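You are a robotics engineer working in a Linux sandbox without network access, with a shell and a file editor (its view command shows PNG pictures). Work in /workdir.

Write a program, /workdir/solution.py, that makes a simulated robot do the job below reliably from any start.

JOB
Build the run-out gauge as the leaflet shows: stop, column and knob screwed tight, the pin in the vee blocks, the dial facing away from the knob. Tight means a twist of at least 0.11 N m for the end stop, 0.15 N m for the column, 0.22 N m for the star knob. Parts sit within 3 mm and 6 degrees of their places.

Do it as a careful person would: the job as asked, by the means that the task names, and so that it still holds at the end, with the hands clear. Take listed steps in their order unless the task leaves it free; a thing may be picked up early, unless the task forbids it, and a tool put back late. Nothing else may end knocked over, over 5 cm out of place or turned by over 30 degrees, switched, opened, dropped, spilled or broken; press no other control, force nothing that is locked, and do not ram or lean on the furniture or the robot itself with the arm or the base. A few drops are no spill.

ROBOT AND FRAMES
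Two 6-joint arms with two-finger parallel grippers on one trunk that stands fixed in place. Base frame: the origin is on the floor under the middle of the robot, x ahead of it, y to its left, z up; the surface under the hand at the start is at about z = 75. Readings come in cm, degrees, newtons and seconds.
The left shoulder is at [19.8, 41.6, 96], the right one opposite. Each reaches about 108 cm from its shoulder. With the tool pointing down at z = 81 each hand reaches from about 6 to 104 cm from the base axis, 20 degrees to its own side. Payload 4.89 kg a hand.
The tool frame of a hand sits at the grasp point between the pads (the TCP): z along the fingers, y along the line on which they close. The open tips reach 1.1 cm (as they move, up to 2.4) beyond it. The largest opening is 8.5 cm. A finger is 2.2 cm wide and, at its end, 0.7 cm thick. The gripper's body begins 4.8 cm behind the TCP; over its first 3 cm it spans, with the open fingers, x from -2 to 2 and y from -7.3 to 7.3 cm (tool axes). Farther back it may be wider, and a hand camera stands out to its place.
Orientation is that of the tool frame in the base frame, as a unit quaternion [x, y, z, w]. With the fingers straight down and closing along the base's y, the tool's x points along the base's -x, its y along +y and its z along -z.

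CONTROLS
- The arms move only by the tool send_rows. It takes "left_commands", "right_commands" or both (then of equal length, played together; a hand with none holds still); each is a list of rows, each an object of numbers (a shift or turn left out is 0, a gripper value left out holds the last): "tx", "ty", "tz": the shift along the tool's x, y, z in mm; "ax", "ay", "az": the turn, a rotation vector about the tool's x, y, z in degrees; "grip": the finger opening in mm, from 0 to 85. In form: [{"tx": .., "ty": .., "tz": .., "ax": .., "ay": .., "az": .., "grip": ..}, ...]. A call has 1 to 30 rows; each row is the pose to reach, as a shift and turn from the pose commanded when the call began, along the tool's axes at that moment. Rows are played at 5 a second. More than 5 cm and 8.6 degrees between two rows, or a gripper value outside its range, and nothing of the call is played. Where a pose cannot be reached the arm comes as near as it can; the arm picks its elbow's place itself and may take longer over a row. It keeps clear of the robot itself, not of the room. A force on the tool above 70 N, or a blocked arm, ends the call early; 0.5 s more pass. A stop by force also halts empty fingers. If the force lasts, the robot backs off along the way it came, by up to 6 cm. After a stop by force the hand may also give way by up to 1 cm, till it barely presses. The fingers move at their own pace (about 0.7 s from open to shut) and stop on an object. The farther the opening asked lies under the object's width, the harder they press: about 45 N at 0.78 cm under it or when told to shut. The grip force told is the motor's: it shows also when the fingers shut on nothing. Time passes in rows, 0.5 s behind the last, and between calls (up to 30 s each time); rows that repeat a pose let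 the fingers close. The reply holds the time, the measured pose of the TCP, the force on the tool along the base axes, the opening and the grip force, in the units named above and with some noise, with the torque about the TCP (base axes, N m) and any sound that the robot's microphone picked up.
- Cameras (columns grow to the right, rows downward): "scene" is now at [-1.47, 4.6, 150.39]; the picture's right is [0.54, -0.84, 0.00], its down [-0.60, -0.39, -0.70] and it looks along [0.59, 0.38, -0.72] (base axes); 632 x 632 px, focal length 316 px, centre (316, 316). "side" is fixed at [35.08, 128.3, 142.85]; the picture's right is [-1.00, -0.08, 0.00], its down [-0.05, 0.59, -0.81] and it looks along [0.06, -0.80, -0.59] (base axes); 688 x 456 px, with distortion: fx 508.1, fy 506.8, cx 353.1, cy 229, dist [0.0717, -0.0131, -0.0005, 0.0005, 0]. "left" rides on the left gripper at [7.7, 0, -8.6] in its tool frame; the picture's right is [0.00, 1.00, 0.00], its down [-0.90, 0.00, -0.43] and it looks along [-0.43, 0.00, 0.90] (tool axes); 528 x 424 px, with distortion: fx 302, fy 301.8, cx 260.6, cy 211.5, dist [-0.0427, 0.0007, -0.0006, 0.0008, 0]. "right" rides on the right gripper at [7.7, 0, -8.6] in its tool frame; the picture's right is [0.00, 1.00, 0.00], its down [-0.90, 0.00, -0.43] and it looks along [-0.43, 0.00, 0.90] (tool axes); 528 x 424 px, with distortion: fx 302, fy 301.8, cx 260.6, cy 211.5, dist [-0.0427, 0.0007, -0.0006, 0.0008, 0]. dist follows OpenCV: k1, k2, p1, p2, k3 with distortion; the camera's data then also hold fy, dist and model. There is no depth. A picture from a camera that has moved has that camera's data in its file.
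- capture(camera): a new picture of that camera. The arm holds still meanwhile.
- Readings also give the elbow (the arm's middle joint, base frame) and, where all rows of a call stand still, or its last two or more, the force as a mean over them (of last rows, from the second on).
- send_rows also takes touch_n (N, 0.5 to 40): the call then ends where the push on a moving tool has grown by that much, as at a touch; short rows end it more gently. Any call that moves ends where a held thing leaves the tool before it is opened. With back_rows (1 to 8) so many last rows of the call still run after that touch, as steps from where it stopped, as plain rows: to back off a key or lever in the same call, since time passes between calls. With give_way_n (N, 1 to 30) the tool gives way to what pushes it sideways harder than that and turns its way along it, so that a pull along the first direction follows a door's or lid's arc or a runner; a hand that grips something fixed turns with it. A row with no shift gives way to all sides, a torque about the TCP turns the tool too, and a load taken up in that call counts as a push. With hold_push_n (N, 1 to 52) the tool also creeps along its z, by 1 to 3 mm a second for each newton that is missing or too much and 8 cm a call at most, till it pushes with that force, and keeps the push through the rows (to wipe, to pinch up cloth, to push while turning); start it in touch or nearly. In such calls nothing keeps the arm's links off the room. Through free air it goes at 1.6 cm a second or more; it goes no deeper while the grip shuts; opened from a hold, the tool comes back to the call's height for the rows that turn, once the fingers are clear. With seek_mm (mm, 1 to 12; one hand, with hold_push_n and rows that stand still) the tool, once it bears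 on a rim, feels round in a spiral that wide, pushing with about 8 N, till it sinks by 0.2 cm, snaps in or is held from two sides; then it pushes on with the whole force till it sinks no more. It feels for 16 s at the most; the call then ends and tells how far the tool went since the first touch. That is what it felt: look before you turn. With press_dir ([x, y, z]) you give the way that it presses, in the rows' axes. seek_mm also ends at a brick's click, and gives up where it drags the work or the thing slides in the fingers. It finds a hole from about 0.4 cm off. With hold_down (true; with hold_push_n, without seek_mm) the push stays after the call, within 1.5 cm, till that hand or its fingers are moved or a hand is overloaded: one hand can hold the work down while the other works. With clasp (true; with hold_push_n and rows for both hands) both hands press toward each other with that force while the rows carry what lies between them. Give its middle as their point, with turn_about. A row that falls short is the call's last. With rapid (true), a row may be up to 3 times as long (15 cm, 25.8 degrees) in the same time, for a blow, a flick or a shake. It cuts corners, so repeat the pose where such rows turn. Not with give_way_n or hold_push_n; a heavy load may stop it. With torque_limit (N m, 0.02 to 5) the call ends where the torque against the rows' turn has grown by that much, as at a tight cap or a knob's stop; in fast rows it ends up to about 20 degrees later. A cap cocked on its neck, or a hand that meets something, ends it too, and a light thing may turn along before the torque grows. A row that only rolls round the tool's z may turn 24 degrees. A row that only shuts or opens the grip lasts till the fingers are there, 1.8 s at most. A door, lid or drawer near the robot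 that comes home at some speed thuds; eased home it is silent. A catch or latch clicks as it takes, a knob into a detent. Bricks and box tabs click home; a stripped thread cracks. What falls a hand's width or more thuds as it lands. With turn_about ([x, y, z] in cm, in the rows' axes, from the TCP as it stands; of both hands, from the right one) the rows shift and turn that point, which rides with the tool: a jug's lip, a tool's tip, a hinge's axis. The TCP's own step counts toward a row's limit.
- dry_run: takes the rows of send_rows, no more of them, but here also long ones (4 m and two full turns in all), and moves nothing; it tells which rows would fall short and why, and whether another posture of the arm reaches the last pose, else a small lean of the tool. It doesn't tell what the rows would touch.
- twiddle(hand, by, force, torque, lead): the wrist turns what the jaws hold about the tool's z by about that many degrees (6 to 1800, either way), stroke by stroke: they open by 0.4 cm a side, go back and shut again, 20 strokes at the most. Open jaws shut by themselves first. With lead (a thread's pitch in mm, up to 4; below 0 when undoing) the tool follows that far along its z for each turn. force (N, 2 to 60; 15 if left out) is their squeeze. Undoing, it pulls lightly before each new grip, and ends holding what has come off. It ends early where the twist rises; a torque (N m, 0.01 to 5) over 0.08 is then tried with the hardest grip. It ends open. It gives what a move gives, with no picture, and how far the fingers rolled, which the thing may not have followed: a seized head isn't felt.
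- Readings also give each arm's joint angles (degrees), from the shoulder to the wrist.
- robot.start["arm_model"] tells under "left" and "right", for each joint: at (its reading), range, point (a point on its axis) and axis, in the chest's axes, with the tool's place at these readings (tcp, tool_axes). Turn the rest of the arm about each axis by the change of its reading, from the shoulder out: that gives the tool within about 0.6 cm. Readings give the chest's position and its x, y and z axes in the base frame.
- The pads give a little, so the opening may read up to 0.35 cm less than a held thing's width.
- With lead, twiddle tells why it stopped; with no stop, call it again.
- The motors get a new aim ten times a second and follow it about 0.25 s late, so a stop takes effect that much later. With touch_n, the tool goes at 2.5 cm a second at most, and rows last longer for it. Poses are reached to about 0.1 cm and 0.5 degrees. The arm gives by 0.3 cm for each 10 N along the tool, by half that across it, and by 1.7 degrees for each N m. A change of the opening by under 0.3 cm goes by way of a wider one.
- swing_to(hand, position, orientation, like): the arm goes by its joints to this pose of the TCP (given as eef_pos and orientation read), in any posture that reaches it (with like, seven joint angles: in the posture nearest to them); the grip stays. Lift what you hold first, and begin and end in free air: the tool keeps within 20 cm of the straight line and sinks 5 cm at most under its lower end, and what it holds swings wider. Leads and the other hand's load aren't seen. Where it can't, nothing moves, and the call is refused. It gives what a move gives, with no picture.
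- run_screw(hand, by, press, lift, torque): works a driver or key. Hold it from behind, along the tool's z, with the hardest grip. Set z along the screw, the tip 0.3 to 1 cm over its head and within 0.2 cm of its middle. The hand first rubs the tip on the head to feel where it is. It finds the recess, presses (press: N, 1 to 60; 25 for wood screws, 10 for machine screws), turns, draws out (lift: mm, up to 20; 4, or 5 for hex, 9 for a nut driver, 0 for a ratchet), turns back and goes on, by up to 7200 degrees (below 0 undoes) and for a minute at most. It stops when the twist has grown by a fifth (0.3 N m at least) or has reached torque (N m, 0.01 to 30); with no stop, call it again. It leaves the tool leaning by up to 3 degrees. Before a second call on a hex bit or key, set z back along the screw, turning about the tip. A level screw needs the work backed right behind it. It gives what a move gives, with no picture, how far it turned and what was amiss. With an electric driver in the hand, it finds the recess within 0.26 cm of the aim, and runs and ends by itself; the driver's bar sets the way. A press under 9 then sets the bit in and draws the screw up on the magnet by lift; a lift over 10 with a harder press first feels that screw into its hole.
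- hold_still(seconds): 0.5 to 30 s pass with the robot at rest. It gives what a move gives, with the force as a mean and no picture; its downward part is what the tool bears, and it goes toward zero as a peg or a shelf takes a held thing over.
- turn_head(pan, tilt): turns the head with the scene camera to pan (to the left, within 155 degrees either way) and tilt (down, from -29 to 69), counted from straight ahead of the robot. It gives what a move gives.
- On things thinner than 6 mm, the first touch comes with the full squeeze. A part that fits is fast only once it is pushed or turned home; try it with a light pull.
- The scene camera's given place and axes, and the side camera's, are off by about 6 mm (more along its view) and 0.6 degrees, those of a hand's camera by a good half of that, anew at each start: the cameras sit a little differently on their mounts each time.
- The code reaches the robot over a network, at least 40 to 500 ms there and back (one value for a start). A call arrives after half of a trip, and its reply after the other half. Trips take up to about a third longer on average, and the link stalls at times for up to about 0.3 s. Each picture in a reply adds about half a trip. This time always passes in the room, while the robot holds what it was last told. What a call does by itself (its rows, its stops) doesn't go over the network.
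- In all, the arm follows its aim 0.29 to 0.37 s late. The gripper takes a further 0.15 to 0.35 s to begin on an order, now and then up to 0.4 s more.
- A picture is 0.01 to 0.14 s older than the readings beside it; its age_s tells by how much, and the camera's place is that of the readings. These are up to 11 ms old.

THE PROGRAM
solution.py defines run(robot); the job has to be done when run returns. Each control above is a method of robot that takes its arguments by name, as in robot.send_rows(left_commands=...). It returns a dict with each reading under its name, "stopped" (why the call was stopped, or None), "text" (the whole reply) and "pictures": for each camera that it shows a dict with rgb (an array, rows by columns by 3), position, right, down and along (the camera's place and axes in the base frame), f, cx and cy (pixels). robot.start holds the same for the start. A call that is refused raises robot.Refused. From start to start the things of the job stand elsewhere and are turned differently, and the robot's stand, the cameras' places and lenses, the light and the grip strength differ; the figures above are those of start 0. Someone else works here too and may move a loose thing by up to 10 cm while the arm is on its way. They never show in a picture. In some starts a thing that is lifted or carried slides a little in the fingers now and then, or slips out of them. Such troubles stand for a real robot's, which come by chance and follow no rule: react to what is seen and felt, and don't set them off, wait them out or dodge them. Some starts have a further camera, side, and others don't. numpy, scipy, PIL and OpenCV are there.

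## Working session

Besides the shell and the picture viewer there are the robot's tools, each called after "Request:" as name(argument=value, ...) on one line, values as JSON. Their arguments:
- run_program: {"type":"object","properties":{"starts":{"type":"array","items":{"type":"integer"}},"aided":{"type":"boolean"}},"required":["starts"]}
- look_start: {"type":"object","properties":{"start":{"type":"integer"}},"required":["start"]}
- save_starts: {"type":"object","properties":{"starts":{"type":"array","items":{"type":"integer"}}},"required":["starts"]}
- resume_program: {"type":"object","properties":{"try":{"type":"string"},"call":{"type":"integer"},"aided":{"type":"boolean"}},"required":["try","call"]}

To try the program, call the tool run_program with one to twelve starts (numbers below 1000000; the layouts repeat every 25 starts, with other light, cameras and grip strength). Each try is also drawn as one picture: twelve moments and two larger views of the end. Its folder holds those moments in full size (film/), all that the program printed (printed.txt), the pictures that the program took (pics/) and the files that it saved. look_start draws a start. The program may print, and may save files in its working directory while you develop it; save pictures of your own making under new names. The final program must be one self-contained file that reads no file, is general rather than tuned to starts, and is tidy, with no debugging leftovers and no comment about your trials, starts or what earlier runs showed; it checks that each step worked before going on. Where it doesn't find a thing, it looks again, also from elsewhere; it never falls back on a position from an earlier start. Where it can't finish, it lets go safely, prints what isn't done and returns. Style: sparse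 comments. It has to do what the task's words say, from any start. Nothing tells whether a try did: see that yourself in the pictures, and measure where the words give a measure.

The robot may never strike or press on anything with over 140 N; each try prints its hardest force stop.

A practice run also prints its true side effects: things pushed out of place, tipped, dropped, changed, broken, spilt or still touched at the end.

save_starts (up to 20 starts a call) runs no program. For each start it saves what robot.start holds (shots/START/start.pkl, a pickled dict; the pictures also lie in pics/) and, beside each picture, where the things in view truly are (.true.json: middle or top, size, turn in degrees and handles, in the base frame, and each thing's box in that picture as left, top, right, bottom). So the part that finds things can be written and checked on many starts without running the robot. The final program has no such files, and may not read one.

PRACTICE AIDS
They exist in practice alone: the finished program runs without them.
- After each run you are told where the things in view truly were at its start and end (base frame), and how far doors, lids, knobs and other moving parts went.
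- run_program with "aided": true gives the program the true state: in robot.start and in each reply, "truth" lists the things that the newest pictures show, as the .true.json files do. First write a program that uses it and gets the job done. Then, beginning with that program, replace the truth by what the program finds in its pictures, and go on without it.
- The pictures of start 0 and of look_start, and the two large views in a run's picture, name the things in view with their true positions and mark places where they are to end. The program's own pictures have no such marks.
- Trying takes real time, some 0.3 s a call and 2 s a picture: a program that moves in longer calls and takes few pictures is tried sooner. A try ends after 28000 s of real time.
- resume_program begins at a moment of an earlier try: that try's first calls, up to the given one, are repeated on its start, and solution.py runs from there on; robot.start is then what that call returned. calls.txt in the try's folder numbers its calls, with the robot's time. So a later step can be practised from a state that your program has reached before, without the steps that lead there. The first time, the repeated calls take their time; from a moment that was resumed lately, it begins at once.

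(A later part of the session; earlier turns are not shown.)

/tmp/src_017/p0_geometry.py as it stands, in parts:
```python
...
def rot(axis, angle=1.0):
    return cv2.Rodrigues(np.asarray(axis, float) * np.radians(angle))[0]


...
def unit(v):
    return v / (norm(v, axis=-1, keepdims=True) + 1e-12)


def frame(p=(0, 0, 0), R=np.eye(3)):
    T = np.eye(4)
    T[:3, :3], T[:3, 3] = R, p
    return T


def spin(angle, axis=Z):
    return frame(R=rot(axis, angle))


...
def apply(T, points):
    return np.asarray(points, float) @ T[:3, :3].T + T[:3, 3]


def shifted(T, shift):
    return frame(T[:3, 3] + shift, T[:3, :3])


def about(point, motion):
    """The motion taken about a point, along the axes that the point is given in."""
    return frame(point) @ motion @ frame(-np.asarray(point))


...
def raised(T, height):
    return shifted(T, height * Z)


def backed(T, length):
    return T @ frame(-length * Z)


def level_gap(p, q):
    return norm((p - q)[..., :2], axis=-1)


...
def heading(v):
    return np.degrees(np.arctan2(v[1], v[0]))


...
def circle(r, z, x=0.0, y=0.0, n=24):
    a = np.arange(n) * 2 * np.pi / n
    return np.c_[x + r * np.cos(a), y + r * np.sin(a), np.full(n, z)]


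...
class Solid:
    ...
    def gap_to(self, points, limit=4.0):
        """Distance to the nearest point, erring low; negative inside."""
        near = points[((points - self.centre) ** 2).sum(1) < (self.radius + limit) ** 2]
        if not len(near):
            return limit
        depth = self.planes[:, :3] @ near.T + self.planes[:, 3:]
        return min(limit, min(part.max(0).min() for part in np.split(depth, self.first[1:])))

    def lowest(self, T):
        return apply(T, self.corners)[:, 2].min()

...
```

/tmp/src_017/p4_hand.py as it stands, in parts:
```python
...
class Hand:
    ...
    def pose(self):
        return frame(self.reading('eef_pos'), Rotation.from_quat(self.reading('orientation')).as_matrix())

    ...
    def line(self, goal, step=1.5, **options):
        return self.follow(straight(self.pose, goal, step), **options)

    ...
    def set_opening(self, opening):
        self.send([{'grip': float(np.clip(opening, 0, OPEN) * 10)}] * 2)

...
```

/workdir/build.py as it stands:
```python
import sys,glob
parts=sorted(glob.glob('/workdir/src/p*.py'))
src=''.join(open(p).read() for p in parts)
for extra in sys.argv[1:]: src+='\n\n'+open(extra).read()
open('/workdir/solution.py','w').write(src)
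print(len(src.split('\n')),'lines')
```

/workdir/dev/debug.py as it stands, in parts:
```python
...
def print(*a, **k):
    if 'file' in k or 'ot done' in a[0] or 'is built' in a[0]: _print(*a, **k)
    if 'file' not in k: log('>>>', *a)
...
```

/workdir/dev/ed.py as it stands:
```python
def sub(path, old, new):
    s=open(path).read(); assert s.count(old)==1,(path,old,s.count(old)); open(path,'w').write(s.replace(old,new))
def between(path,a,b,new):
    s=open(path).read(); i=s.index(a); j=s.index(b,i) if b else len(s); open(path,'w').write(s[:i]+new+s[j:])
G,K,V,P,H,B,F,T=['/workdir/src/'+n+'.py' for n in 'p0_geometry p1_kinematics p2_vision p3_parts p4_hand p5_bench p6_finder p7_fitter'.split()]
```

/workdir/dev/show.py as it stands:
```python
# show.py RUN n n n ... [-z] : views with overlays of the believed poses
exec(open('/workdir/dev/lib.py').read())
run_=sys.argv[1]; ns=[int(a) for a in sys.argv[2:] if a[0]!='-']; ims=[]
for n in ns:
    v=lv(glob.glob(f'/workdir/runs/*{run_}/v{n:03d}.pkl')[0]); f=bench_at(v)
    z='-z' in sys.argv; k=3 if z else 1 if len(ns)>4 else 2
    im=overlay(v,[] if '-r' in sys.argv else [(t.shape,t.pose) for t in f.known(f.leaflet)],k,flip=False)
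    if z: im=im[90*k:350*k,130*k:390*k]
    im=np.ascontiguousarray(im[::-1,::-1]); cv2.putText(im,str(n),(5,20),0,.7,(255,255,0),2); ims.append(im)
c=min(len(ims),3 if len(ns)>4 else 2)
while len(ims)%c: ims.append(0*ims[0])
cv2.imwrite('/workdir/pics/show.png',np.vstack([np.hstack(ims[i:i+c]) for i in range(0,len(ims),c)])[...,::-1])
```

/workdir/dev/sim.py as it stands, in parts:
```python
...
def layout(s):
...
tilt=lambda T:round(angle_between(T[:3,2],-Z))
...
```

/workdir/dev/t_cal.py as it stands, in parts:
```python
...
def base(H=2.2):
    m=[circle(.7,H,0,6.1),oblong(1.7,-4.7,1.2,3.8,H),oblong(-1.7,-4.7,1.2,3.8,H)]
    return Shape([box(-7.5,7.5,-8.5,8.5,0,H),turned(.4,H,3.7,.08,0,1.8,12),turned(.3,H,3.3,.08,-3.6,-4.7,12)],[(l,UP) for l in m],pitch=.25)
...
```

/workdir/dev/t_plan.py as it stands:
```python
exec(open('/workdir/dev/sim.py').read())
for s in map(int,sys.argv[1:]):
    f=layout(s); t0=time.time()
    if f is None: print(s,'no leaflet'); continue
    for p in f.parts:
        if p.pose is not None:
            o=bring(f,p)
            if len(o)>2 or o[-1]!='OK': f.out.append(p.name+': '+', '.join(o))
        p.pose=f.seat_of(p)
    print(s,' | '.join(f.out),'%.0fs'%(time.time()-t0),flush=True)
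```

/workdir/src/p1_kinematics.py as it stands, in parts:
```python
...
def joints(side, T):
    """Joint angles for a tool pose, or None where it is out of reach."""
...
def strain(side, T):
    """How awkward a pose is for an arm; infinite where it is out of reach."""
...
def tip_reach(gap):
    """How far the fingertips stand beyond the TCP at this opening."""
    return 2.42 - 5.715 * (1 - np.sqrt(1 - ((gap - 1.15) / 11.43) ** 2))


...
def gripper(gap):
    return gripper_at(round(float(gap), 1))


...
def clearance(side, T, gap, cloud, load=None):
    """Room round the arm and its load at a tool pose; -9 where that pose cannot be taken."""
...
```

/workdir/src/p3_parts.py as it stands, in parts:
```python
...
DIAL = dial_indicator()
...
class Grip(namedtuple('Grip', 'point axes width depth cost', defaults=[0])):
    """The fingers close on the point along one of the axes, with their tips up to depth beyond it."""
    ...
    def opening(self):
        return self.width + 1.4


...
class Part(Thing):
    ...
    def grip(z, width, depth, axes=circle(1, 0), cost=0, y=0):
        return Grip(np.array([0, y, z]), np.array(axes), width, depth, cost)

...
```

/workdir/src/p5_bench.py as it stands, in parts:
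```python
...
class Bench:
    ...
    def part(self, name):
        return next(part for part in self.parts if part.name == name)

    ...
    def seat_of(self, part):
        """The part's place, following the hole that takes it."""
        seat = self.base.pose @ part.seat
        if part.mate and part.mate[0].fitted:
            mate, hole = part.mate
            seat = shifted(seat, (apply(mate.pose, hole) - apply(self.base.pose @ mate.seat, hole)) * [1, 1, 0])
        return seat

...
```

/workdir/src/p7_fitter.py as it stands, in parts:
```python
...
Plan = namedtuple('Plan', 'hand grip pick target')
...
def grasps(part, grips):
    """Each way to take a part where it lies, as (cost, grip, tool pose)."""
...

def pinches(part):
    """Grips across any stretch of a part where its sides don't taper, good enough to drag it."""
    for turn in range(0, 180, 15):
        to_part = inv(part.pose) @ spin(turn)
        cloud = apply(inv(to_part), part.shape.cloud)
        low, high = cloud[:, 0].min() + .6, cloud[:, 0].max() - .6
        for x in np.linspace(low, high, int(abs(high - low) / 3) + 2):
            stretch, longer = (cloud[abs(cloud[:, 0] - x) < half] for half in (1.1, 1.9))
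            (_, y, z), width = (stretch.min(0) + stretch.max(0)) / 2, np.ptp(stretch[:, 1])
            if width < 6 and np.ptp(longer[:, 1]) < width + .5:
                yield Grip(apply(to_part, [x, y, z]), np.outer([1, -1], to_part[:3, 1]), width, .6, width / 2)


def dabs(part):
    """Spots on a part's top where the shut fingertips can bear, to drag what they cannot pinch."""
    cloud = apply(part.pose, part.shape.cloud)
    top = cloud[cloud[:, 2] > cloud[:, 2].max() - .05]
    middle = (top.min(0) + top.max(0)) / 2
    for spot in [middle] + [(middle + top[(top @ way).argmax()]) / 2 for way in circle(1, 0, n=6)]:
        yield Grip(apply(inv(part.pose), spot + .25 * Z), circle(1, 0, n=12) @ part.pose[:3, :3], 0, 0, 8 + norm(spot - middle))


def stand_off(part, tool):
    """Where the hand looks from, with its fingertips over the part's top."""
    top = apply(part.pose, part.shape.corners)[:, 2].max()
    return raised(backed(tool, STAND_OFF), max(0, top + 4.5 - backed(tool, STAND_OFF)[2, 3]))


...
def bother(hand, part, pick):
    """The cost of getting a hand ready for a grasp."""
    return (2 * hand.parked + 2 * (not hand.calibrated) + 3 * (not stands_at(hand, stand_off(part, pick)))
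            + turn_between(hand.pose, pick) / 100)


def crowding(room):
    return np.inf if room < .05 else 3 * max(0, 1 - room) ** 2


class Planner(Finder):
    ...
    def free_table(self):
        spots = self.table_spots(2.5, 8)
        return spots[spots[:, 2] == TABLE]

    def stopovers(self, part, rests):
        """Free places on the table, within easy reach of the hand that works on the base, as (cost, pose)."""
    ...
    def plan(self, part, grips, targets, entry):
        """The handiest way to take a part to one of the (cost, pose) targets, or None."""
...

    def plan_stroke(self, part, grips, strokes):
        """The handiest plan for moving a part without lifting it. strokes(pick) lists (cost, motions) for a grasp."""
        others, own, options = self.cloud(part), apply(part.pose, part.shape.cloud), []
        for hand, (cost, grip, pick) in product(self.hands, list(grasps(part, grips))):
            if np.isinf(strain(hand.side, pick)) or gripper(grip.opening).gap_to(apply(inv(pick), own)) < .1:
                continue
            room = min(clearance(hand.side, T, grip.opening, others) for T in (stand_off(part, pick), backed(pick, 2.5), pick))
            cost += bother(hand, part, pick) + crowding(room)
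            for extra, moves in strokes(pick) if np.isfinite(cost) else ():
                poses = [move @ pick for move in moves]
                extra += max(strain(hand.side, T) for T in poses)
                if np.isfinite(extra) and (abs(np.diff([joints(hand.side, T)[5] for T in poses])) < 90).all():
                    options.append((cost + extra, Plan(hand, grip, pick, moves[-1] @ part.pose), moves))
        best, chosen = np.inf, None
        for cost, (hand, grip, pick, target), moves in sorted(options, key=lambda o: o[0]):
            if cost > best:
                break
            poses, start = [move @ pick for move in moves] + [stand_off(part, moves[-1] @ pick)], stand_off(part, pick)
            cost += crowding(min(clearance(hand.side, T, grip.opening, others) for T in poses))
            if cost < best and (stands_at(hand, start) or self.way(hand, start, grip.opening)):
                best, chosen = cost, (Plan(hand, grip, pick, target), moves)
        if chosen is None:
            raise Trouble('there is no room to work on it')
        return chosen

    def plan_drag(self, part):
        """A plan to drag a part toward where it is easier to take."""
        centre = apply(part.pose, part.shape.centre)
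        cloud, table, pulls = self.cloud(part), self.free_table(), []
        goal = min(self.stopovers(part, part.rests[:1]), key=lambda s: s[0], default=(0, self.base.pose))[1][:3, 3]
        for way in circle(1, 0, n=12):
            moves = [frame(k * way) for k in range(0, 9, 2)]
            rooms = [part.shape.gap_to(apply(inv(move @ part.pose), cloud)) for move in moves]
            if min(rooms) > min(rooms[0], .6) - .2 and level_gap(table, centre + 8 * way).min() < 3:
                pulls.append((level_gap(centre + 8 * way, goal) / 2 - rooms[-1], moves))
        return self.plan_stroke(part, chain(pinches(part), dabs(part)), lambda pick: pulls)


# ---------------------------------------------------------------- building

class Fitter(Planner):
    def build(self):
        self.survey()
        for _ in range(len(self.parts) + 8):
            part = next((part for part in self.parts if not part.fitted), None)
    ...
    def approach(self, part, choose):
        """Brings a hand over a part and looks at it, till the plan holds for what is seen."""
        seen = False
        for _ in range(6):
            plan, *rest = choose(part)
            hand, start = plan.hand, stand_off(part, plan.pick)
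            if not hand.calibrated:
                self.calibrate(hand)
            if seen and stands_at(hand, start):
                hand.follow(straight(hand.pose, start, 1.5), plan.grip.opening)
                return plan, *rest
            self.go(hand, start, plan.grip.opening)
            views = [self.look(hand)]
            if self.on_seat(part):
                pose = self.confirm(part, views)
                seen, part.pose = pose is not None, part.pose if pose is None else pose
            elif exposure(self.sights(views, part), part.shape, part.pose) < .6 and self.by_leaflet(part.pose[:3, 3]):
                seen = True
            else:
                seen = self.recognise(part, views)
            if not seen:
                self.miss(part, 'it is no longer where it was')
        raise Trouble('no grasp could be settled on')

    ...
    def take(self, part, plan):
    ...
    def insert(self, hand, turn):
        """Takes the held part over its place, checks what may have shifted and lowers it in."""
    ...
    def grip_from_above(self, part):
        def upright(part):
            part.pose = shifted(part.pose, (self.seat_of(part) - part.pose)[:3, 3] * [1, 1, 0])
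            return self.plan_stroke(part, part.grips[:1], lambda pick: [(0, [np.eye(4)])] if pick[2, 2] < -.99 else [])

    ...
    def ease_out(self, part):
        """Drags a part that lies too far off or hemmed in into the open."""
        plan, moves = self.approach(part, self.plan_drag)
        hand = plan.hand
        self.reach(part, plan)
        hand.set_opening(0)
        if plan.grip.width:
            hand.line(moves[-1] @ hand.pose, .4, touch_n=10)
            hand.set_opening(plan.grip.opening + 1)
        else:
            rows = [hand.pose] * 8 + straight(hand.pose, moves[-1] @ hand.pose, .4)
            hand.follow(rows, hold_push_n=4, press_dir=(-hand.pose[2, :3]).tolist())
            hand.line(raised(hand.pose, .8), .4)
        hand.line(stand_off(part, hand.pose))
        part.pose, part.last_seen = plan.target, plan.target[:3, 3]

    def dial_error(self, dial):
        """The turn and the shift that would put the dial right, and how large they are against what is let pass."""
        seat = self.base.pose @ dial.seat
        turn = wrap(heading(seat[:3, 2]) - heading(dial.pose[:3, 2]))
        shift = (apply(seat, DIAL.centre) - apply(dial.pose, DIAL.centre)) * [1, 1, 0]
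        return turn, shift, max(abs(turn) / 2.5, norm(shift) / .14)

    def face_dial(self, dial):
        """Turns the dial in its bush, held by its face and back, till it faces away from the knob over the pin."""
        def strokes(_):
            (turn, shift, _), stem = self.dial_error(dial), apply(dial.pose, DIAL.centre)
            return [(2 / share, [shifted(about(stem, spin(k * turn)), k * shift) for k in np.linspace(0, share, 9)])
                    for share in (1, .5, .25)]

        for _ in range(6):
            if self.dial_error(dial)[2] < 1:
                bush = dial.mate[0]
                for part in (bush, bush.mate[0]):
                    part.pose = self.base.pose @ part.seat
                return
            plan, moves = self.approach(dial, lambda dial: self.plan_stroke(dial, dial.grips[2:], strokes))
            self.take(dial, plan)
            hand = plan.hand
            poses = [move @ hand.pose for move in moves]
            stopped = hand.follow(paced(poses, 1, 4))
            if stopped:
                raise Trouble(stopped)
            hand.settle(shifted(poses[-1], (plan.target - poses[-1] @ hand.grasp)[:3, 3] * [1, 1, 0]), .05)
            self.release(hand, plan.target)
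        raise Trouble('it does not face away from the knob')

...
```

```bash
cd /workdir && cat > /tmp/e1.py <<'EOF'
import sys; sys.path.insert(0,'dev')
from ed import *
s=open(T).read()
a=s.index('def dabs(part):'); b=s.index('def stand_off(')
s=s[:a]+'''def rakes(part, ways):
    """Spots behind a part from which the shut fingers can push it along one of the ways."""
    centre = apply(part.pose, part.shape.centre)
    cloud = apply(part.pose, part.shape.cloud) - centre
    for way, gap in product(ways, (1.7, 3.2)):
        behind = (cloud[abs(cloud @ np.cross(Z, way)) < 1.6] @ -way).max()
        spot = centre - (behind + gap) * way + (cloud[:, 2].min() + .5) * Z
        yield Grip(apply(inv(part.pose), spot), circle(1, 0, n=12) @ part.pose[:3, :3], 0, .3, 4 + gap)


'''+s[b:]
s=s.replace('''strokes(pick) lists (cost, motions) for a grasp.''','''strokes(grip, pick) lists (cost, motions).''')
s=s.replace("for extra, moves in strokes(pick) if","for extra, moves in strokes(grip, pick) if")
s=s.replace("lambda pick: [(0, [np.eye(4)])]","lambda _, pick: [(0, [np.eye(4)])]")
s=s.replace("def strokes(_):","def strokes(*_):")
a=s.index('    def plan_drag('); b=s.index('# ---------------------------------------------------------------- building')
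s=s[:a]+'''    def plan_drag(self, part):
        """A plan to drag or push a part toward where it is easier to take."""
        centre = apply(part.pose, part.shape.centre)
        cloud, table, pulls = self.cloud(part), self.free_table(), []
        goal = min(self.stopovers(part, part.rests[:1]), key=lambda s: s[0], default=(0, self.base.pose))[1][:3, 3]
        for way in circle(1, 0, n=12):
            moves = [frame(k * way) for k in range(0, 9, 2)]
            rooms = [part.shape.gap_to(apply(inv(move @ part.pose), cloud)) for move in moves]
            if min(rooms) > min(rooms[0], .6) - .2 and level_gap(table, centre + 8 * way).min() < 3:
                pulls.append((way, level_gap(centre + 8 * way, goal) / 2 - min(rooms[-1], 3), moves))

        def strokes(grip, _):
            ahead = unit((centre - apply(part.pose, grip.point)) * [1, 1, 0])
            return [(cost, moves) for way, cost, moves in pulls if grip.width or way @ ahead > .95]

        return self.plan_stroke(part, chain(pinches(part), rakes(part, [pull[0] for pull in pulls])), strokes)


'''+s[b:]
a=s.index("        if plan.grip.width:\n            hand.line(moves[-1]"); b=s.index("        hand.line(stand_off(part, hand.pose))\n        part.pose, part.last_seen = plan.target")
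s=s[:a]+'''        hand.line(moves[-1] @ hand.pose, .4, touch_n=12)
        if plan.grip.width:
            hand.set_opening(plan.grip.opening + 1)
        else:
            hand.line(inv(moves[1]) @ hand.pose)
'''+s[b:]
open(T,'w').write(s)
EOF
python3 /tmp/e1.py && grep -n "def unit" -A4 src/p0*.py && grep -n "def gap_to" -A12 src/*.py && python3 build.py && python3 dev/t_plan.py 8 21 2
```

```text
34:def unit(v):
35-    return v / (norm(v, axis=-1, keepdims=True) + 1e-12)
36-
37-
38-def frame(p=(0, 0, 0), R=np.eye(3)):
src/p0_geometry.py:158:    def gap_to(self, points, limit=4.0):
src/p0_geometry.py-159-        """Distance to the nearest point, erring low; negative inside."""
src/p0_geometry.py-160-        near = points[((points - self.centre) ** 2).sum(1) < (self.radius + limit) ** 2]
src/p0_geometry.py-161-        if not len(near):
src/p0_geometry.py-162-            return limit
src/p0_geometry.py-163-        depth = self.planes[:, :3] @ near.T + self.planes[:, 3:]
src/p0_geometry.py-164-        return min(limit, min(part.max(0).min() for part in np.split(depth, self.first[1:])))
src/p0_geometry.py-165-
src/p0_geometry.py-166-    def lowest(self, T):
src/p0_geometry.py-167-        return apply(T, self.corners)[:, 2].min()
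src/p0_geometry.py-168-
src/p0_geometry.py-169-    def hides(self, points, eye, shrink=0.03):
src/p0_geometry.py-170-        a = points @ self.planes[:, :3].T + self.planes[:, 3] + shrink
1999 lines
8 dial indicator: FAIL 52s
21 gauge arm: drag l30 w3.4, r g1 30>30, OK 51s
2  20s
```

```bash
cd /workdir && cat > /tmp/t8.py <<'EOF'
exec(open('/workdir/dev/sim.py').read())
f=layout(8)
for p in f.parts[:-1]: p.pose=f.seat_of(p)
part=f.parts[-1]; L=f.leaflet.pose
centre = apply(part.pose, part.shape.centre); print(apply(inv(L),centre), heading(part.pose[:3,0]))
cloud, table = f.cloud(part), f.free_table(); own=apply(part.pose, part.shape.cloud)
for way in circle(1, 0, n=12):
    moves = [frame(k * way) for k in range(0, 9, 2)]
    rooms = [part.shape.gap_to(apply(inv(move @ part.pose), cloud)) for move in moves]
    ok=min(rooms) > min(rooms[0], .6) - .2 and level_gap(table, centre + 8 * way).min() < 3
    print('way',np.round(L[:3,:3].T@way,2),np.round(rooms,2),ok)
    if not ok: continue
    best=[]
    for hand in f.hands:
        for cost,grip,pick in grasps(part,list(rakes(part,[way]))):
            st=strain(hand.side,pick)
            if np.isinf(st): continue
            g=gripper(grip.opening).gap_to(apply(inv(pick), own))
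            room=min(clearance(hand.side, T, grip.opening, cloud) for T in (stand_off(part, pick), backed(pick, 2.5), pick))
            best.append((round(min(room,g),2),round(room,2),round(g,2),hand.side,tilt(pick),grip.cost,round(heading(L[:3,:3].T@pick[:3,2])),np.round(apply(inv(L),pick[:3,3]),1).tolist()))
    for b in sorted(best,reverse=True)[:4]: print('    ',b)
EOF
python3 /tmp/t8.py
```

```text
[18.67 -3.49  1.1 ] -56.0
way [0.03 1.   0.  ] [0.02 0.3  0.3  0.3  0.3 ] False
way [-0.47  0.88  0.  ] [ 0.02  0.3   0.3   0.3  -0.05] False
way [-0.85  0.53  0.  ] [ 0.02  0.3   0.3  -0.09 -0.09] False
way [-1.    0.03  0.  ] [ 0.02  0.3  -0.09 -0.09 -0.03] False
way [-0.88 -0.47  0.  ] [ 0.02  0.3  -0.1  -0.26 -0.21] False
way [-0.53 -0.85  0.  ] [ 0.02  0.02 -0.26 -0.33 -0.33] False
way [-0.03 -1.    0.  ] [ 0.02 -0.21 -0.33 -0.33  0.08] False
way [ 0.47 -0.88  0.  ] [ 0.02 -0.33 -0.4  -0.47 -0.47] False
way [ 0.85 -0.53  0.  ] [0.02 0.3  0.17 0.4  1.84] True
     (np.float64(-1.46), np.float64(-1.46), np.float64(0.03), 'right', 45, 5.7, 88, [14.9, -2.0, 3.0])
     (np.float64(-1.46), np.float64(-1.46), np.float64(0.03), 'right', 45, 5.7, 88, [14.9, -2.0, 3.0])
     (np.float64(-1.46), np.float64(-1.46), np.float64(0.03), 'left', 45, 5.7, 88, [14.9, -2.0, 3.0])
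     (np.float64(-1.72), np.float64(-1.72), np.float64(0.17), 'right', 60, 7.2, 178, [15.1, -0.4, 2.6])
way [ 1.   -0.03  0.  ] [0.02 0.3  0.3  1.52 3.14] True
     (np.float64(-1.26), np.float64(-1.26), np.float64(-0.5), 'right', 60, 5.7, -152, [16.0, -2.7, 2.6])
     (np.float64(-1.41), np.float64(-1.41), np.float64(-0.35), 'right', 30, 5.7, 88, [14.8, -3.7, 3.1])
     (np.float64(-1.41), np.float64(-1.41), np.float64(-0.35), 'left', 30, 5.7, 88, [14.8, -3.7, 3.1])
     (np.float64(-1.45), np.float64(-1.45), np.float64(-0.35), 'right', 30, 5.7, 88, [14.8, -3.7, 3.1])
way [0.88 0.47 0.  ] [0.02 0.3  0.3  0.92 2.55] True
     (np.float64(-0.63), np.float64(-0.63), np.float64(1.07), 'right', 45, 7.2, 88, [13.9, -6.9, 3.0])
     (np.float64(-0.63), np.float64(-0.63), np.float64(1.07), 'right', 45, 7.2, 88, [13.9, -6.9, 3.0])
     (np.float64(-0.63), np.float64(-0.63), np.float64(1.07), 'left', 45, 7.2, 88, [13.9, -6.9, 3.0])
     (np.float64(-0.63), np.float64(-0.63), np.float64(-0.2), 'right', 45, 5.7, 88, [15.2, -6.2, 3.0])
way [0.53 0.85 0.  ] [0.02 0.3  0.3  0.3  0.3 ] True
     (np.float64(-0.38), np.float64(-0.38), np.float64(1.0), 'left', 45, 7.2, 118, [16.2, -8.9, 3.0])
     (np.float64(-0.38), np.float64(-0.38), np.float64(0.89), 'right', 45, 7.2, 88, [15.8, -9.0, 3.0])
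     (np.float64(-0.38), np.float64(-0.38), np.float64(0.89), 'right', 45, 7.2, 88, [15.8, -9.0, 3.0])
     (np.float64(-0.38), np.float64(-0.38), np.float64(0.89), 'left', 45, 7.2, 88, [15.8, -9.0, 3.0])
```

```bash
cd /workdir && cat > /tmp/e2.py <<'EOF'
import sys; sys.path.insert(0,'dev')
from ed import *
s=open(T).read()
a=s.index('def rakes(part'); b=s.index('def stand_off(')
s=s[:a]+'''def rakes(part, way):
    """Like grasps, but with the shut fingers just behind a part, to push it this way."""
    cloud, spot = apply(part.pose, part.shape.cloud), apply(part.pose, part.shape.centre)
    spot[2] = cloud[:, 2].min() + min(np.ptp(cloud[:, 2]) / 2, .8)
    grip = Grip(apply(inv(part.pose), spot), circle(1, 0, n=12) @ part.pose[:3, :3], 0, .1, 6)
    for cost, _, pose in grasps(part, [grip]):
        for T in (shifted(pose, -k * way) for k in np.arange(2, 10, .5)):
            if gripper(0).gap_to(apply(inv(T), cloud)) > .3:
                yield cost, grip, T
                break


'''+s[b:]
a=s.index('    def plan_stroke('); b=s.index('        best, chosen = np.inf, None')
s=s[:a]+'''    def plan_stroke(self, part, *choices):
        """The handiest plan for moving a part without lifting it. A choice pairs grasps with (cost, motions) strokes."""
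        others, own, options = self.cloud(part), apply(part.pose, part.shape.cloud), []
        picks = [(*grasp, strokes) for grasp_list, strokes in choices for grasp in grasp_list]
        for hand, (cost, grip, pick, strokes) in product(self.hands, picks):
            if np.isinf(strain(hand.side, pick)) or gripper(grip.opening).gap_to(apply(inv(pick), own)) < .1:
                continue
            room = min(clearance(hand.side, T, grip.opening, others) for T in (stand_off(part, pick), backed(pick, 2.5), pick))
            cost += bother(hand, part, pick) + crowding(room)
            for extra, moves in strokes if np.isfinite(cost) else ():
                poses = [move @ pick for move in moves]
                extra += max(strain(hand.side, T) for T in poses)
                if np.isfinite(extra) and (abs(np.diff([joints(hand.side, T)[5] for T in poses])) < 90).all():
                    options.append((cost + extra, Plan(hand, grip, pick, moves[-1] @ part.pose), moves))
'''+s[b:]
a=s.index("                pulls.append((way, level_gap"); b=s.index('# ---------------------------------------------------------------- building')
s=s[:a]+'''                pulls.append((level_gap(centre + 8 * way, goal) / 2 - min(rooms[-1], 3), moves))
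        pushes = [(rakes(part, unit(moves[-1][:3, 3])), [(cost, moves)]) for cost, moves in pulls]
        return self.plan_stroke(part, (grasps(part, pinches(part)), pulls), *pushes)


'''+s[b:]
s=s.replace("""            return self.plan_stroke(part, part.grips[:1], lambda _, pick: [(0, [np.eye(4)])] if pick[2, 2] < -.99 else [])
""","""            picks = [(cost, grip, pick) for cost, grip, pick in grasps(part, part.grips[:1]) if pick[2, 2] < -.99]
            return self.plan_stroke(part, (picks, [(0, [np.eye(4)])]))
""")
a=s.index("        def strokes(*_):"); b=s.index("        for _ in range(6):\n            if self.dial_error(dial)[2] < 1:")
s=s[:a]+'''        def turning(dial):
            (turn, shift, _), stem = self.dial_error(dial), apply(dial.pose, DIAL.centre)
            strokes = [(2 / share, [shifted(about(stem, spin(k * turn)), k * shift) for k in np.linspace(0, share, 9)])
                       for share in (1, .5, .25)]
            return self.plan_stroke(dial, (grasps(dial, dial.grips[2:]), strokes))

'''+s[b:]
s=s.replace("self.approach(dial, lambda dial: self.plan_stroke(dial, dial.grips[2:], strokes))","self.approach(dial, turning)")
open(T,'w').write(s)
sub(P,"        return self.width + 1.4\n","        return self.width + 1.4 if self.width else 0\n")
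EOF
python3 /tmp/e2.py; python3 build.py; sed -i 's/for cost,grip,pick in grasps(part,list(rakes(part,\[way\]))):/for cost,grip,pick in rakes(part,way):/' /tmp/t8.py; python3 /tmp/t8.py | sed 's/np.float64//g' | tail -20; python3 dev/t_plan.py 8
```

```text
2000 lines
way [ 0.85 -0.53  0.  ] [0.02 0.3  0.17 0.4  1.84] True
     ((-1.71), (-1.71), (0.36), 'right', 60, 6, 178, [16.3, -1.2, 3.1])
     ((-1.72), (-1.72), (0.32), 'right', 45, 6, 88, [15.2, -2.3, 3.5])
     ((-1.72), (-1.72), (0.32), 'right', 45, 6, 88, [15.2, -2.3, 3.5])
     ((-1.72), (-1.72), (0.32), 'left', 45, 6, 88, [15.2, -2.3, 3.5])
way [ 1.   -0.03  0.  ] [0.02 0.3  0.3  1.52 3.14] True
     ((-1.3), (-1.3), (0.36), 'right', 60, 6, -152, [15.5, -2.6, 3.1])
     ((-1.5), (-1.5), (0.32), 'right', 45, 6, 118, [15.1, -4.2, 3.5])
     ((-1.5), (-1.5), (0.32), 'left', 45, 6, 118, [15.1, -4.2, 3.5])
     ((-1.5), (-1.5), (0.32), 'left', 45, 6, 118, [15.1, -4.2, 3.5])
way [0.88 0.47 0.  ] [0.02 0.3  0.3  0.92 2.55] True
     ((-0.49), (-0.49), (0.64), 'right', 45, 6, 88, [15.1, -6.3, 3.5])
     ((-0.49), (-0.49), (0.64), 'right', 45, 6, 88, [15.1, -6.3, 3.5])
     ((-0.49), (-0.49), (0.64), 'left', 45, 6, 88, [15.1, -6.3, 3.5])
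     ((-1.07), (-1.07), (0.37), 'right', 30, 6, 88, [15.1, -5.6, 3.6])
way [0.53 0.85 0.  ] [0.02 0.3  0.3  0.3  0.3 ] True
     ((-0.43), (-0.43), (0.35), 'right', 30, 6, 88, [16.3, -7.6, 3.6])
     ((-0.43), (-0.43), (0.35), 'right', 30, 6, 88, [16.3, -7.6, 3.6])
     ((-0.43), (-0.43), (0.35), 'left', 30, 6, 88, [16.3, -7.6, 3.6])
     ((-0.53), (-0.53), (0.58), 'right', 15, 6, 88, [16.0, -7.3, 3.6])
8 dial indicator: FAIL 38s
```

```bash
cd /workdir && cat > /tmp/t8b.py <<'EOF'
exec(open('/workdir/dev/sim.py').read())
f=layout(8)
for p in f.parts[:-1]: p.pose=f.seat_of(p)
part=f.parts[-1]; L=f.leaflet.pose
centre = apply(part.pose, part.shape.centre)
cloud = f.cloud(part); own=apply(part.pose, part.shape.cloud)
cloud=cloud[norm(cloud-centre,axis=1)<45]
for name,pt,w in (('body',[0,0,1.1],4.4),('stem',[0,-3.6,.9],.84),('stem2',[0,-5.6,.85],.4),('cap',[0,2.6,.9],.6)):
  best=[]
  for hd in range(0,360,7):
    for tl in (30,45,52,60,66,72):
      for roll in (-30,-15,0,15,30):
        for flip in (0,180):
          z=rot(Z,hd)@np.array([np.sin(np.radians(tl)),0,-np.cos(np.radians(tl))]); y=rot(Z,hd)@Y
          R=np.c_[np.cross(y,z),y,z]@rot(Z,roll+flip)
          if name!='body' and abs(R[:,1]@part.pose[:3,1])>.75: continue
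          op=w+.9
          T=frame(apply(part.pose,pt)-R[:,2]*(tip_reach(w)-.3),R)
          T=raised(T,max(0,75.42-gripper(op).lowest(T)))
          if gripper(op).lowest(T)>76.3: continue
          for h in f.hands:
            if np.isinf(strain(h.side,T)): continue
            r=clearance(h.side,T,op,cloud[cloud[:,2]>75.4])
            best.append((round(float(r),2),round(float(gripper(op).gap_to(apply(inv(T),own))),2),h.side,tl,roll,flip,round(heading(L[:3,:3].T@z)),np.round(apply(inv(L),T[:3,3]),1).tolist()))
  print(name)
  for b in sorted(best,reverse=True)[:8]: print('   ',b)
EOF
time python3 /tmp/t8b.py
```

```text
body
    (1.11, 0.07, 'right', 52, -30, 180, -153, [20.0, -2.8, 3.7])
    (1.08, -0.03, 'right', 60, -30, 180, -153, [20.1, -2.7, 3.7])
    (1.07, 0.07, 'right', 52, -30, 0, -153, [20.0, -2.8, 3.7])
    (1.02, -0.14, 'right', 66, -30, 180, -153, [20.2, -2.7, 3.6])
    (0.97, 0.21, 'right', 52, -30, 0, -146, [19.9, -2.7, 3.7])
    (0.96, 0.21, 'right', 52, -30, 180, -146, [19.9, -2.7, 3.7])
    (0.91, -0.09, 'right', 52, -30, 180, -160, [20.1, -3.0, 3.7])
    (0.91, -0.09, 'right', 52, -30, 0, -160, [20.1, -3.0, 3.7])
stem
    (0.29, 1.75, 'right', 66, 30, 0, 179, [22.5, -6.6, 6.2])
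    (0.29, 1.75, 'left', 66, 30, 0, 179, [22.5, -6.6, 6.2])
    (0.24, 1.75, 'right', 66, 30, 0, -174, [22.5, -6.3, 6.2])
    (0.24, 1.75, 'left', 66, 30, 0, -174, [22.5, -6.3, 6.2])
    (0.2, 1.75, 'right', 66, 30, 0, 172, [22.5, -6.8, 6.2])
    (0.2, 1.75, 'left', 66, 30, 0, 172, [22.5, -6.8, 6.2])
    (0.11, 1.74, 'right', 66, 30, 0, 165, [22.4, -7.0, 6.2])
    (0.11, 1.74, 'left', 66, 30, 0, 165, [22.4, -7.0, 6.2])
stem2
    (0.92, 3.76, 'left', 72, -15, 0, 144, [23.3, -9.4, 7.9])
    (0.89, 3.61, 'left', 72, 0, 0, 144, [23.3, -9.4, 7.8])
    (0.76, 3.87, 'left', 72, -15, 0, 151, [23.4, -9.2, 7.9])
    (0.76, 3.03, 'left', 72, -30, 0, 144, [23.3, -9.4, 7.4])
    (0.73, 3.65, 'left', 72, 0, 0, 151, [23.4, -9.2, 7.8])
    (0.7, 3.39, 'left', 72, 15, 0, 151, [23.4, -9.2, 7.9])
    (0.62, 3.76, 'left', 72, -15, 0, 158, [23.5, -9.0, 7.9])
    (0.61, 3.12, 'left', 72, -30, 0, 151, [23.4, -9.2, 7.4])
cap
    (0.28, -0.21, 'right', 66, 30, 180, -174, [19.2, -1.1, 2.9])
    (0.23, -0.09, 'right', 60, 30, 180, -167, [19.1, -0.9, 3.1])
    (-0.18, -0.22, 'right', 60, 30, 180, -174, [19.1, -1.1, 3.1])
    (-0.33, 0.68, 'right', 60, 30, 0, -167, [19.1, -0.9, 5.0])
    (-0.35, -0.66, 'left', 66, -30, 180, 165, [19.2, -1.8, 2.9])
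    (-0.37, -0.25, 'left', 72, -30, 180, 165, [19.2, -1.8, 3.8])
    (-0.45, -0.1, 'right', 52, 30, 0, -167, [18.9, -0.9, 3.3])
    (-0.45, -0.14, 'right', 52, 30, 180, -167, [18.9, -0.9, 3.2])
real	1m7.933s
user	1m7.115s
sys	0m0.071s
```

```bash
cd /workdir && sed -e "s/for name,pt,w in (.*/for name,pt,w in (('body',[0,0,1.1],4.4),):/" -e "s/range(0,360,7)/range(60,200,3)/" -e "s/(-30,-15,0,15,30)/(-12,-6,0)/" -e "s/  for b in sorted(best,reverse=True)\[:8\]: print('   ',b)/  for ro in (-12,-6,0):\n    for b in [b for b in sorted(best,reverse=True) if b[4]==ro][:5]: print('   ',b)/" /tmp/t8b.py > /tmp/t8c.py; python3 /tmp/t8c.py; python3 dev/show.py 019_start8 11 12 13 17
```

```text
body
    (0.68, -0.2, 'right', 66, -12, 180, -149, [20.1, -2.6, 2.9])
    (0.64, -0.28, 'right', 66, -12, 180, -152, [20.2, -2.7, 2.9])
    (0.63, -0.41, 'right', 66, -12, 180, -155, [20.2, -2.8, 2.9])
    (0.56, -0.54, 'right', 66, -12, 180, -158, [20.3, -2.8, 2.9])
    (0.52, 0.29, 'right', 52, -12, 0, -146, [19.9, -2.7, 3.8])
    (0.58, -0.24, 'right', 66, -6, 180, -149, [20.1, -2.6, 2.7])
    (0.53, -0.36, 'right', 66, -6, 180, -152, [20.2, -2.7, 2.7])
    (0.5, -0.49, 'right', 66, -6, 180, -155, [20.2, -2.8, 2.7])
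    (0.46, -0.44, 'right', 66, -6, 180, -158, [20.3, -2.8, 2.7])
    (0.37, -0.51, 'right', 66, -6, 180, -161, [20.3, -2.9, 2.7])
    (0.54, -0.33, 'right', 66, 0, 180, -149, [20.1, -2.6, 2.6])
    (0.46, -0.4, 'right', 66, 0, 180, -152, [20.2, -2.7, 2.6])
    (0.42, -0.34, 'right', 66, 0, 180, -155, [20.2, -2.8, 2.6])
    (0.36, -0.47, 'right', 66, 0, 180, -158, [20.3, -2.8, 2.6])
    (0.3, -0.51, 'right', 66, 0, 180, -161, [20.3, -2.9, 2.6])
```

View /workdir/pics/show.png

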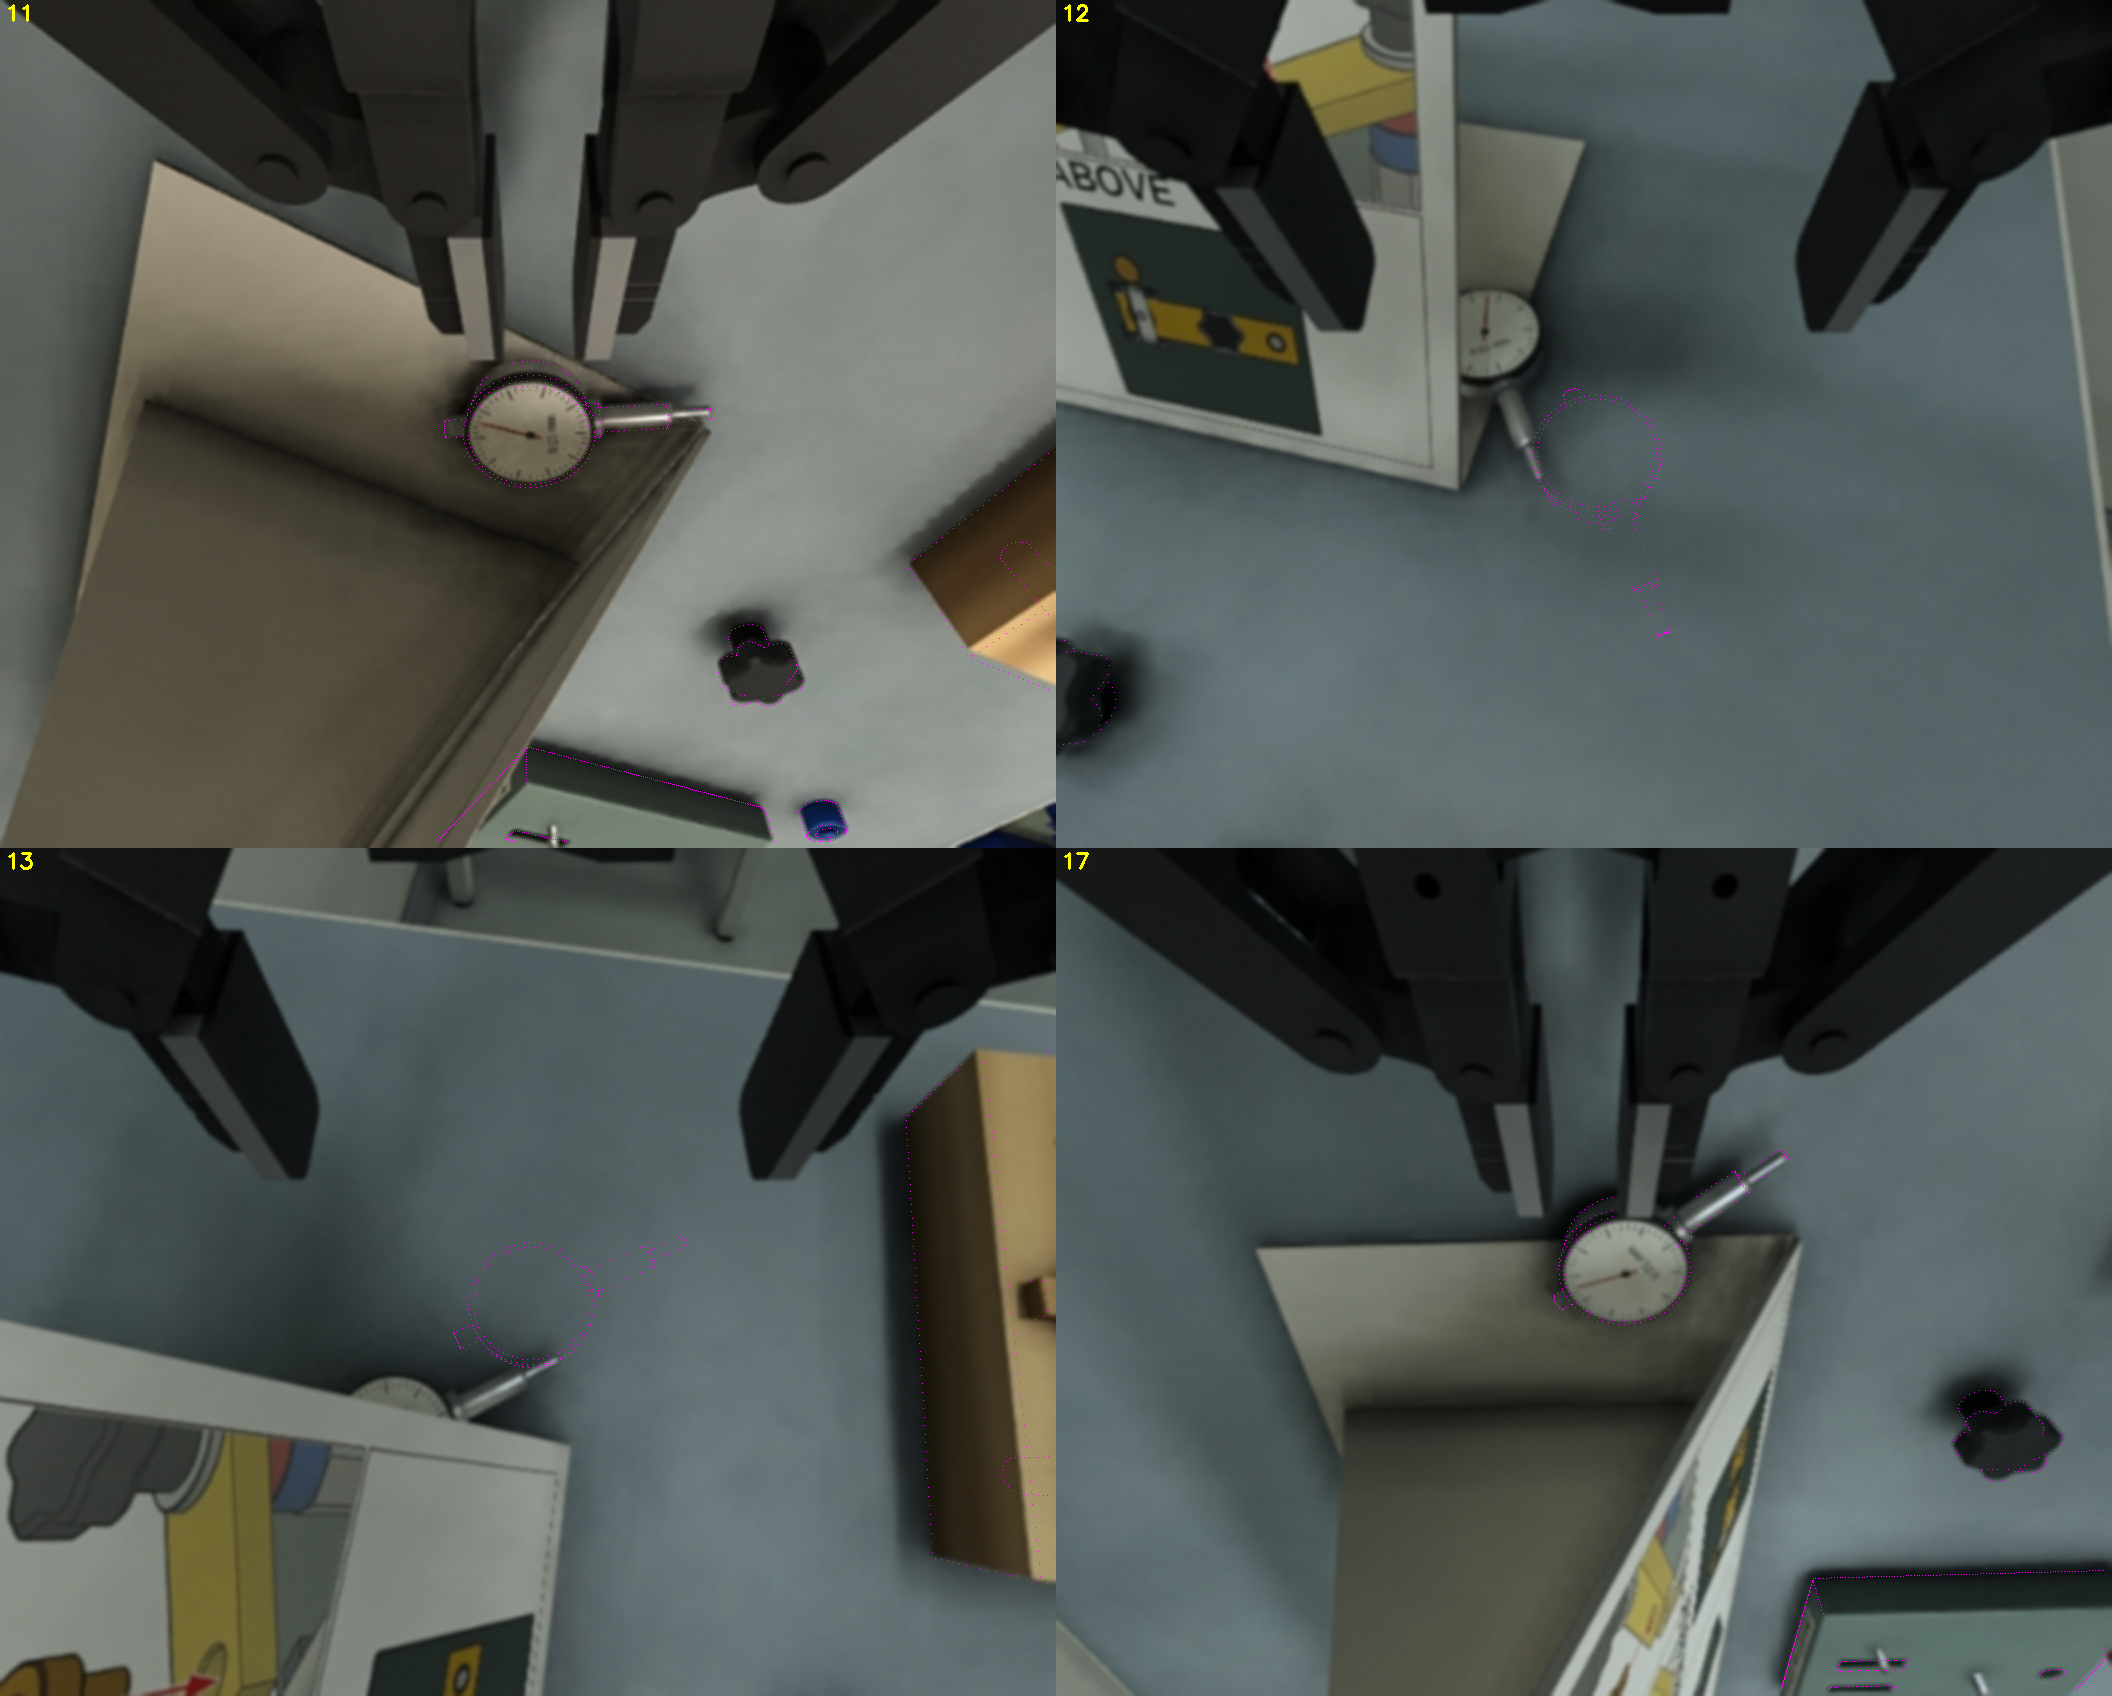

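```bash
cd /workdir && cat > /tmp/e3.py <<'EOF'
import sys; sys.path.insert(0,'dev')
from ed import *
s=open(T).read()
a=s.index('def pinches(part'); b=s.index('def stand_off(')
s=s[:a]+'''def pinches(part):
    """Grips across any stretch of a part, or of its top alone, where the sides don't taper: good enough to drag it."""
    for turn, (layer, depth, cost) in product(range(0, 180, 15), ((np.inf, .6, 0), (.35, .45, 2), (.35, .2, 5))):
        to_part = inv(part.pose) @ spin(turn)
        cloud = apply(inv(to_part), part.shape.cloud)
        cloud = cloud[cloud[:, 2] > cloud[:, 2].max() - layer]
        low, high = cloud[:, 0].min() + .6, cloud[:, 0].max() - .6
        for x in np.linspace(low, high, int(abs(high - low) / 3) + 2):
            stretch, longer = (cloud[abs(cloud[:, 0] - x) < half] for half in (1.1, 1.9))
            if len(stretch) and (width := np.ptp(stretch[:, 1])) < 6 and np.ptp(longer[:, 1]) < width + .3:
                _, y, z = (stretch.min(0) + stretch.max(0)) / 2
                yield Grip(apply(to_part, [x, y, z]), np.outer([1, -1], to_part[:3, 1]), width, depth, cost + width / 2)


'''+s[b:]
s=s.replace('''    def plan_stroke(self, part, *choices):
        """The handiest plan for moving a part without lifting it. A choice pairs grasps with (cost, motions) strokes."""''',
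'''    def plan_stroke(self, part, picks, strokes):
        """The handiest of these grasps and (cost, motions) strokes for moving a part without lifting it."""''')
s=s.replace('''        picks = [(*grasp, strokes) for grasp_list, strokes in choices for grasp in grasp_list]
        for hand, (cost, grip, pick, strokes) in product(self.hands, picks):''','''        for hand, (cost, grip, pick) in product(self.hands, picks):''')
s=s.replace('''        pushes = [(rakes(part, unit(moves[-1][:3, 3])), [(cost, moves)]) for cost, moves in pulls]
        return self.plan_stroke(part, (grasps(part, pinches(part)), pulls), *pushes)''','''        return self.plan_stroke(part, grasps(part, pinches(part)), pulls)''')
s=s.replace("A plan to drag or push a part","A plan to drag a part")
s=s.replace("self.plan_stroke(part, (picks, [(0, [np.eye(4)])]))","self.plan_stroke(part, picks, [(0, [np.eye(4)])])")
s=s.replace("self.plan_stroke(dial, (grasps(dial, dial.grips[2:]), strokes))","self.plan_stroke(dial, grasps(dial, dial.grips[2:]), strokes)")
s=s.replace('''        if plan.grip.width:
            hand.set_opening(plan.grip.opening + 1)
        else:
            hand.line(inv(moves[1]) @ hand.pose)
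''','''        hand.set_opening(plan.grip.opening + 1)
''')
open(T,'w').write(s)
sub(P,"        return self.width + 1.4 if self.width else 0\n","        return self.width + 1.4\n")
EOF
python3 /tmp/e3.py; python3 build.py; python3 dev/t_plan.py 8 21; sed -i '/^pinches = lambda/d' dev/exp_part.py; python3 build.py dev/debug.py dev/exp_part.py
```

```text
1984 lines
8 dial indicator: drag r60 w4.2, l g0 45>45 rest0, l g0 45>45, OK 75s
21 gauge arm: FAIL 41s
2100 lines
```

```bash
cd /workdir && python3 - <<'EOF'
import sys; sys.path.insert(0,'dev')
from ed import *
sub(T,"for half in (1.1, 1.9))","for half in (.45, 1.1))")
sub(T,"np.ptp(longer[:, 1]) < width + .3","np.ptp(longer[:, 1]) < width + (.35 if layer > 1 else .1)")
EOF
python3 build.py; (python3 dev/t_plan.py 8 & python3 dev/t_plan.py 21; wait); python3 build.py dev/debug.py dev/exp_part.py
```

```text
1984 lines
21 gauge arm: FAIL 40s
8 dial indicator: FAIL 43s
2100 lines
```

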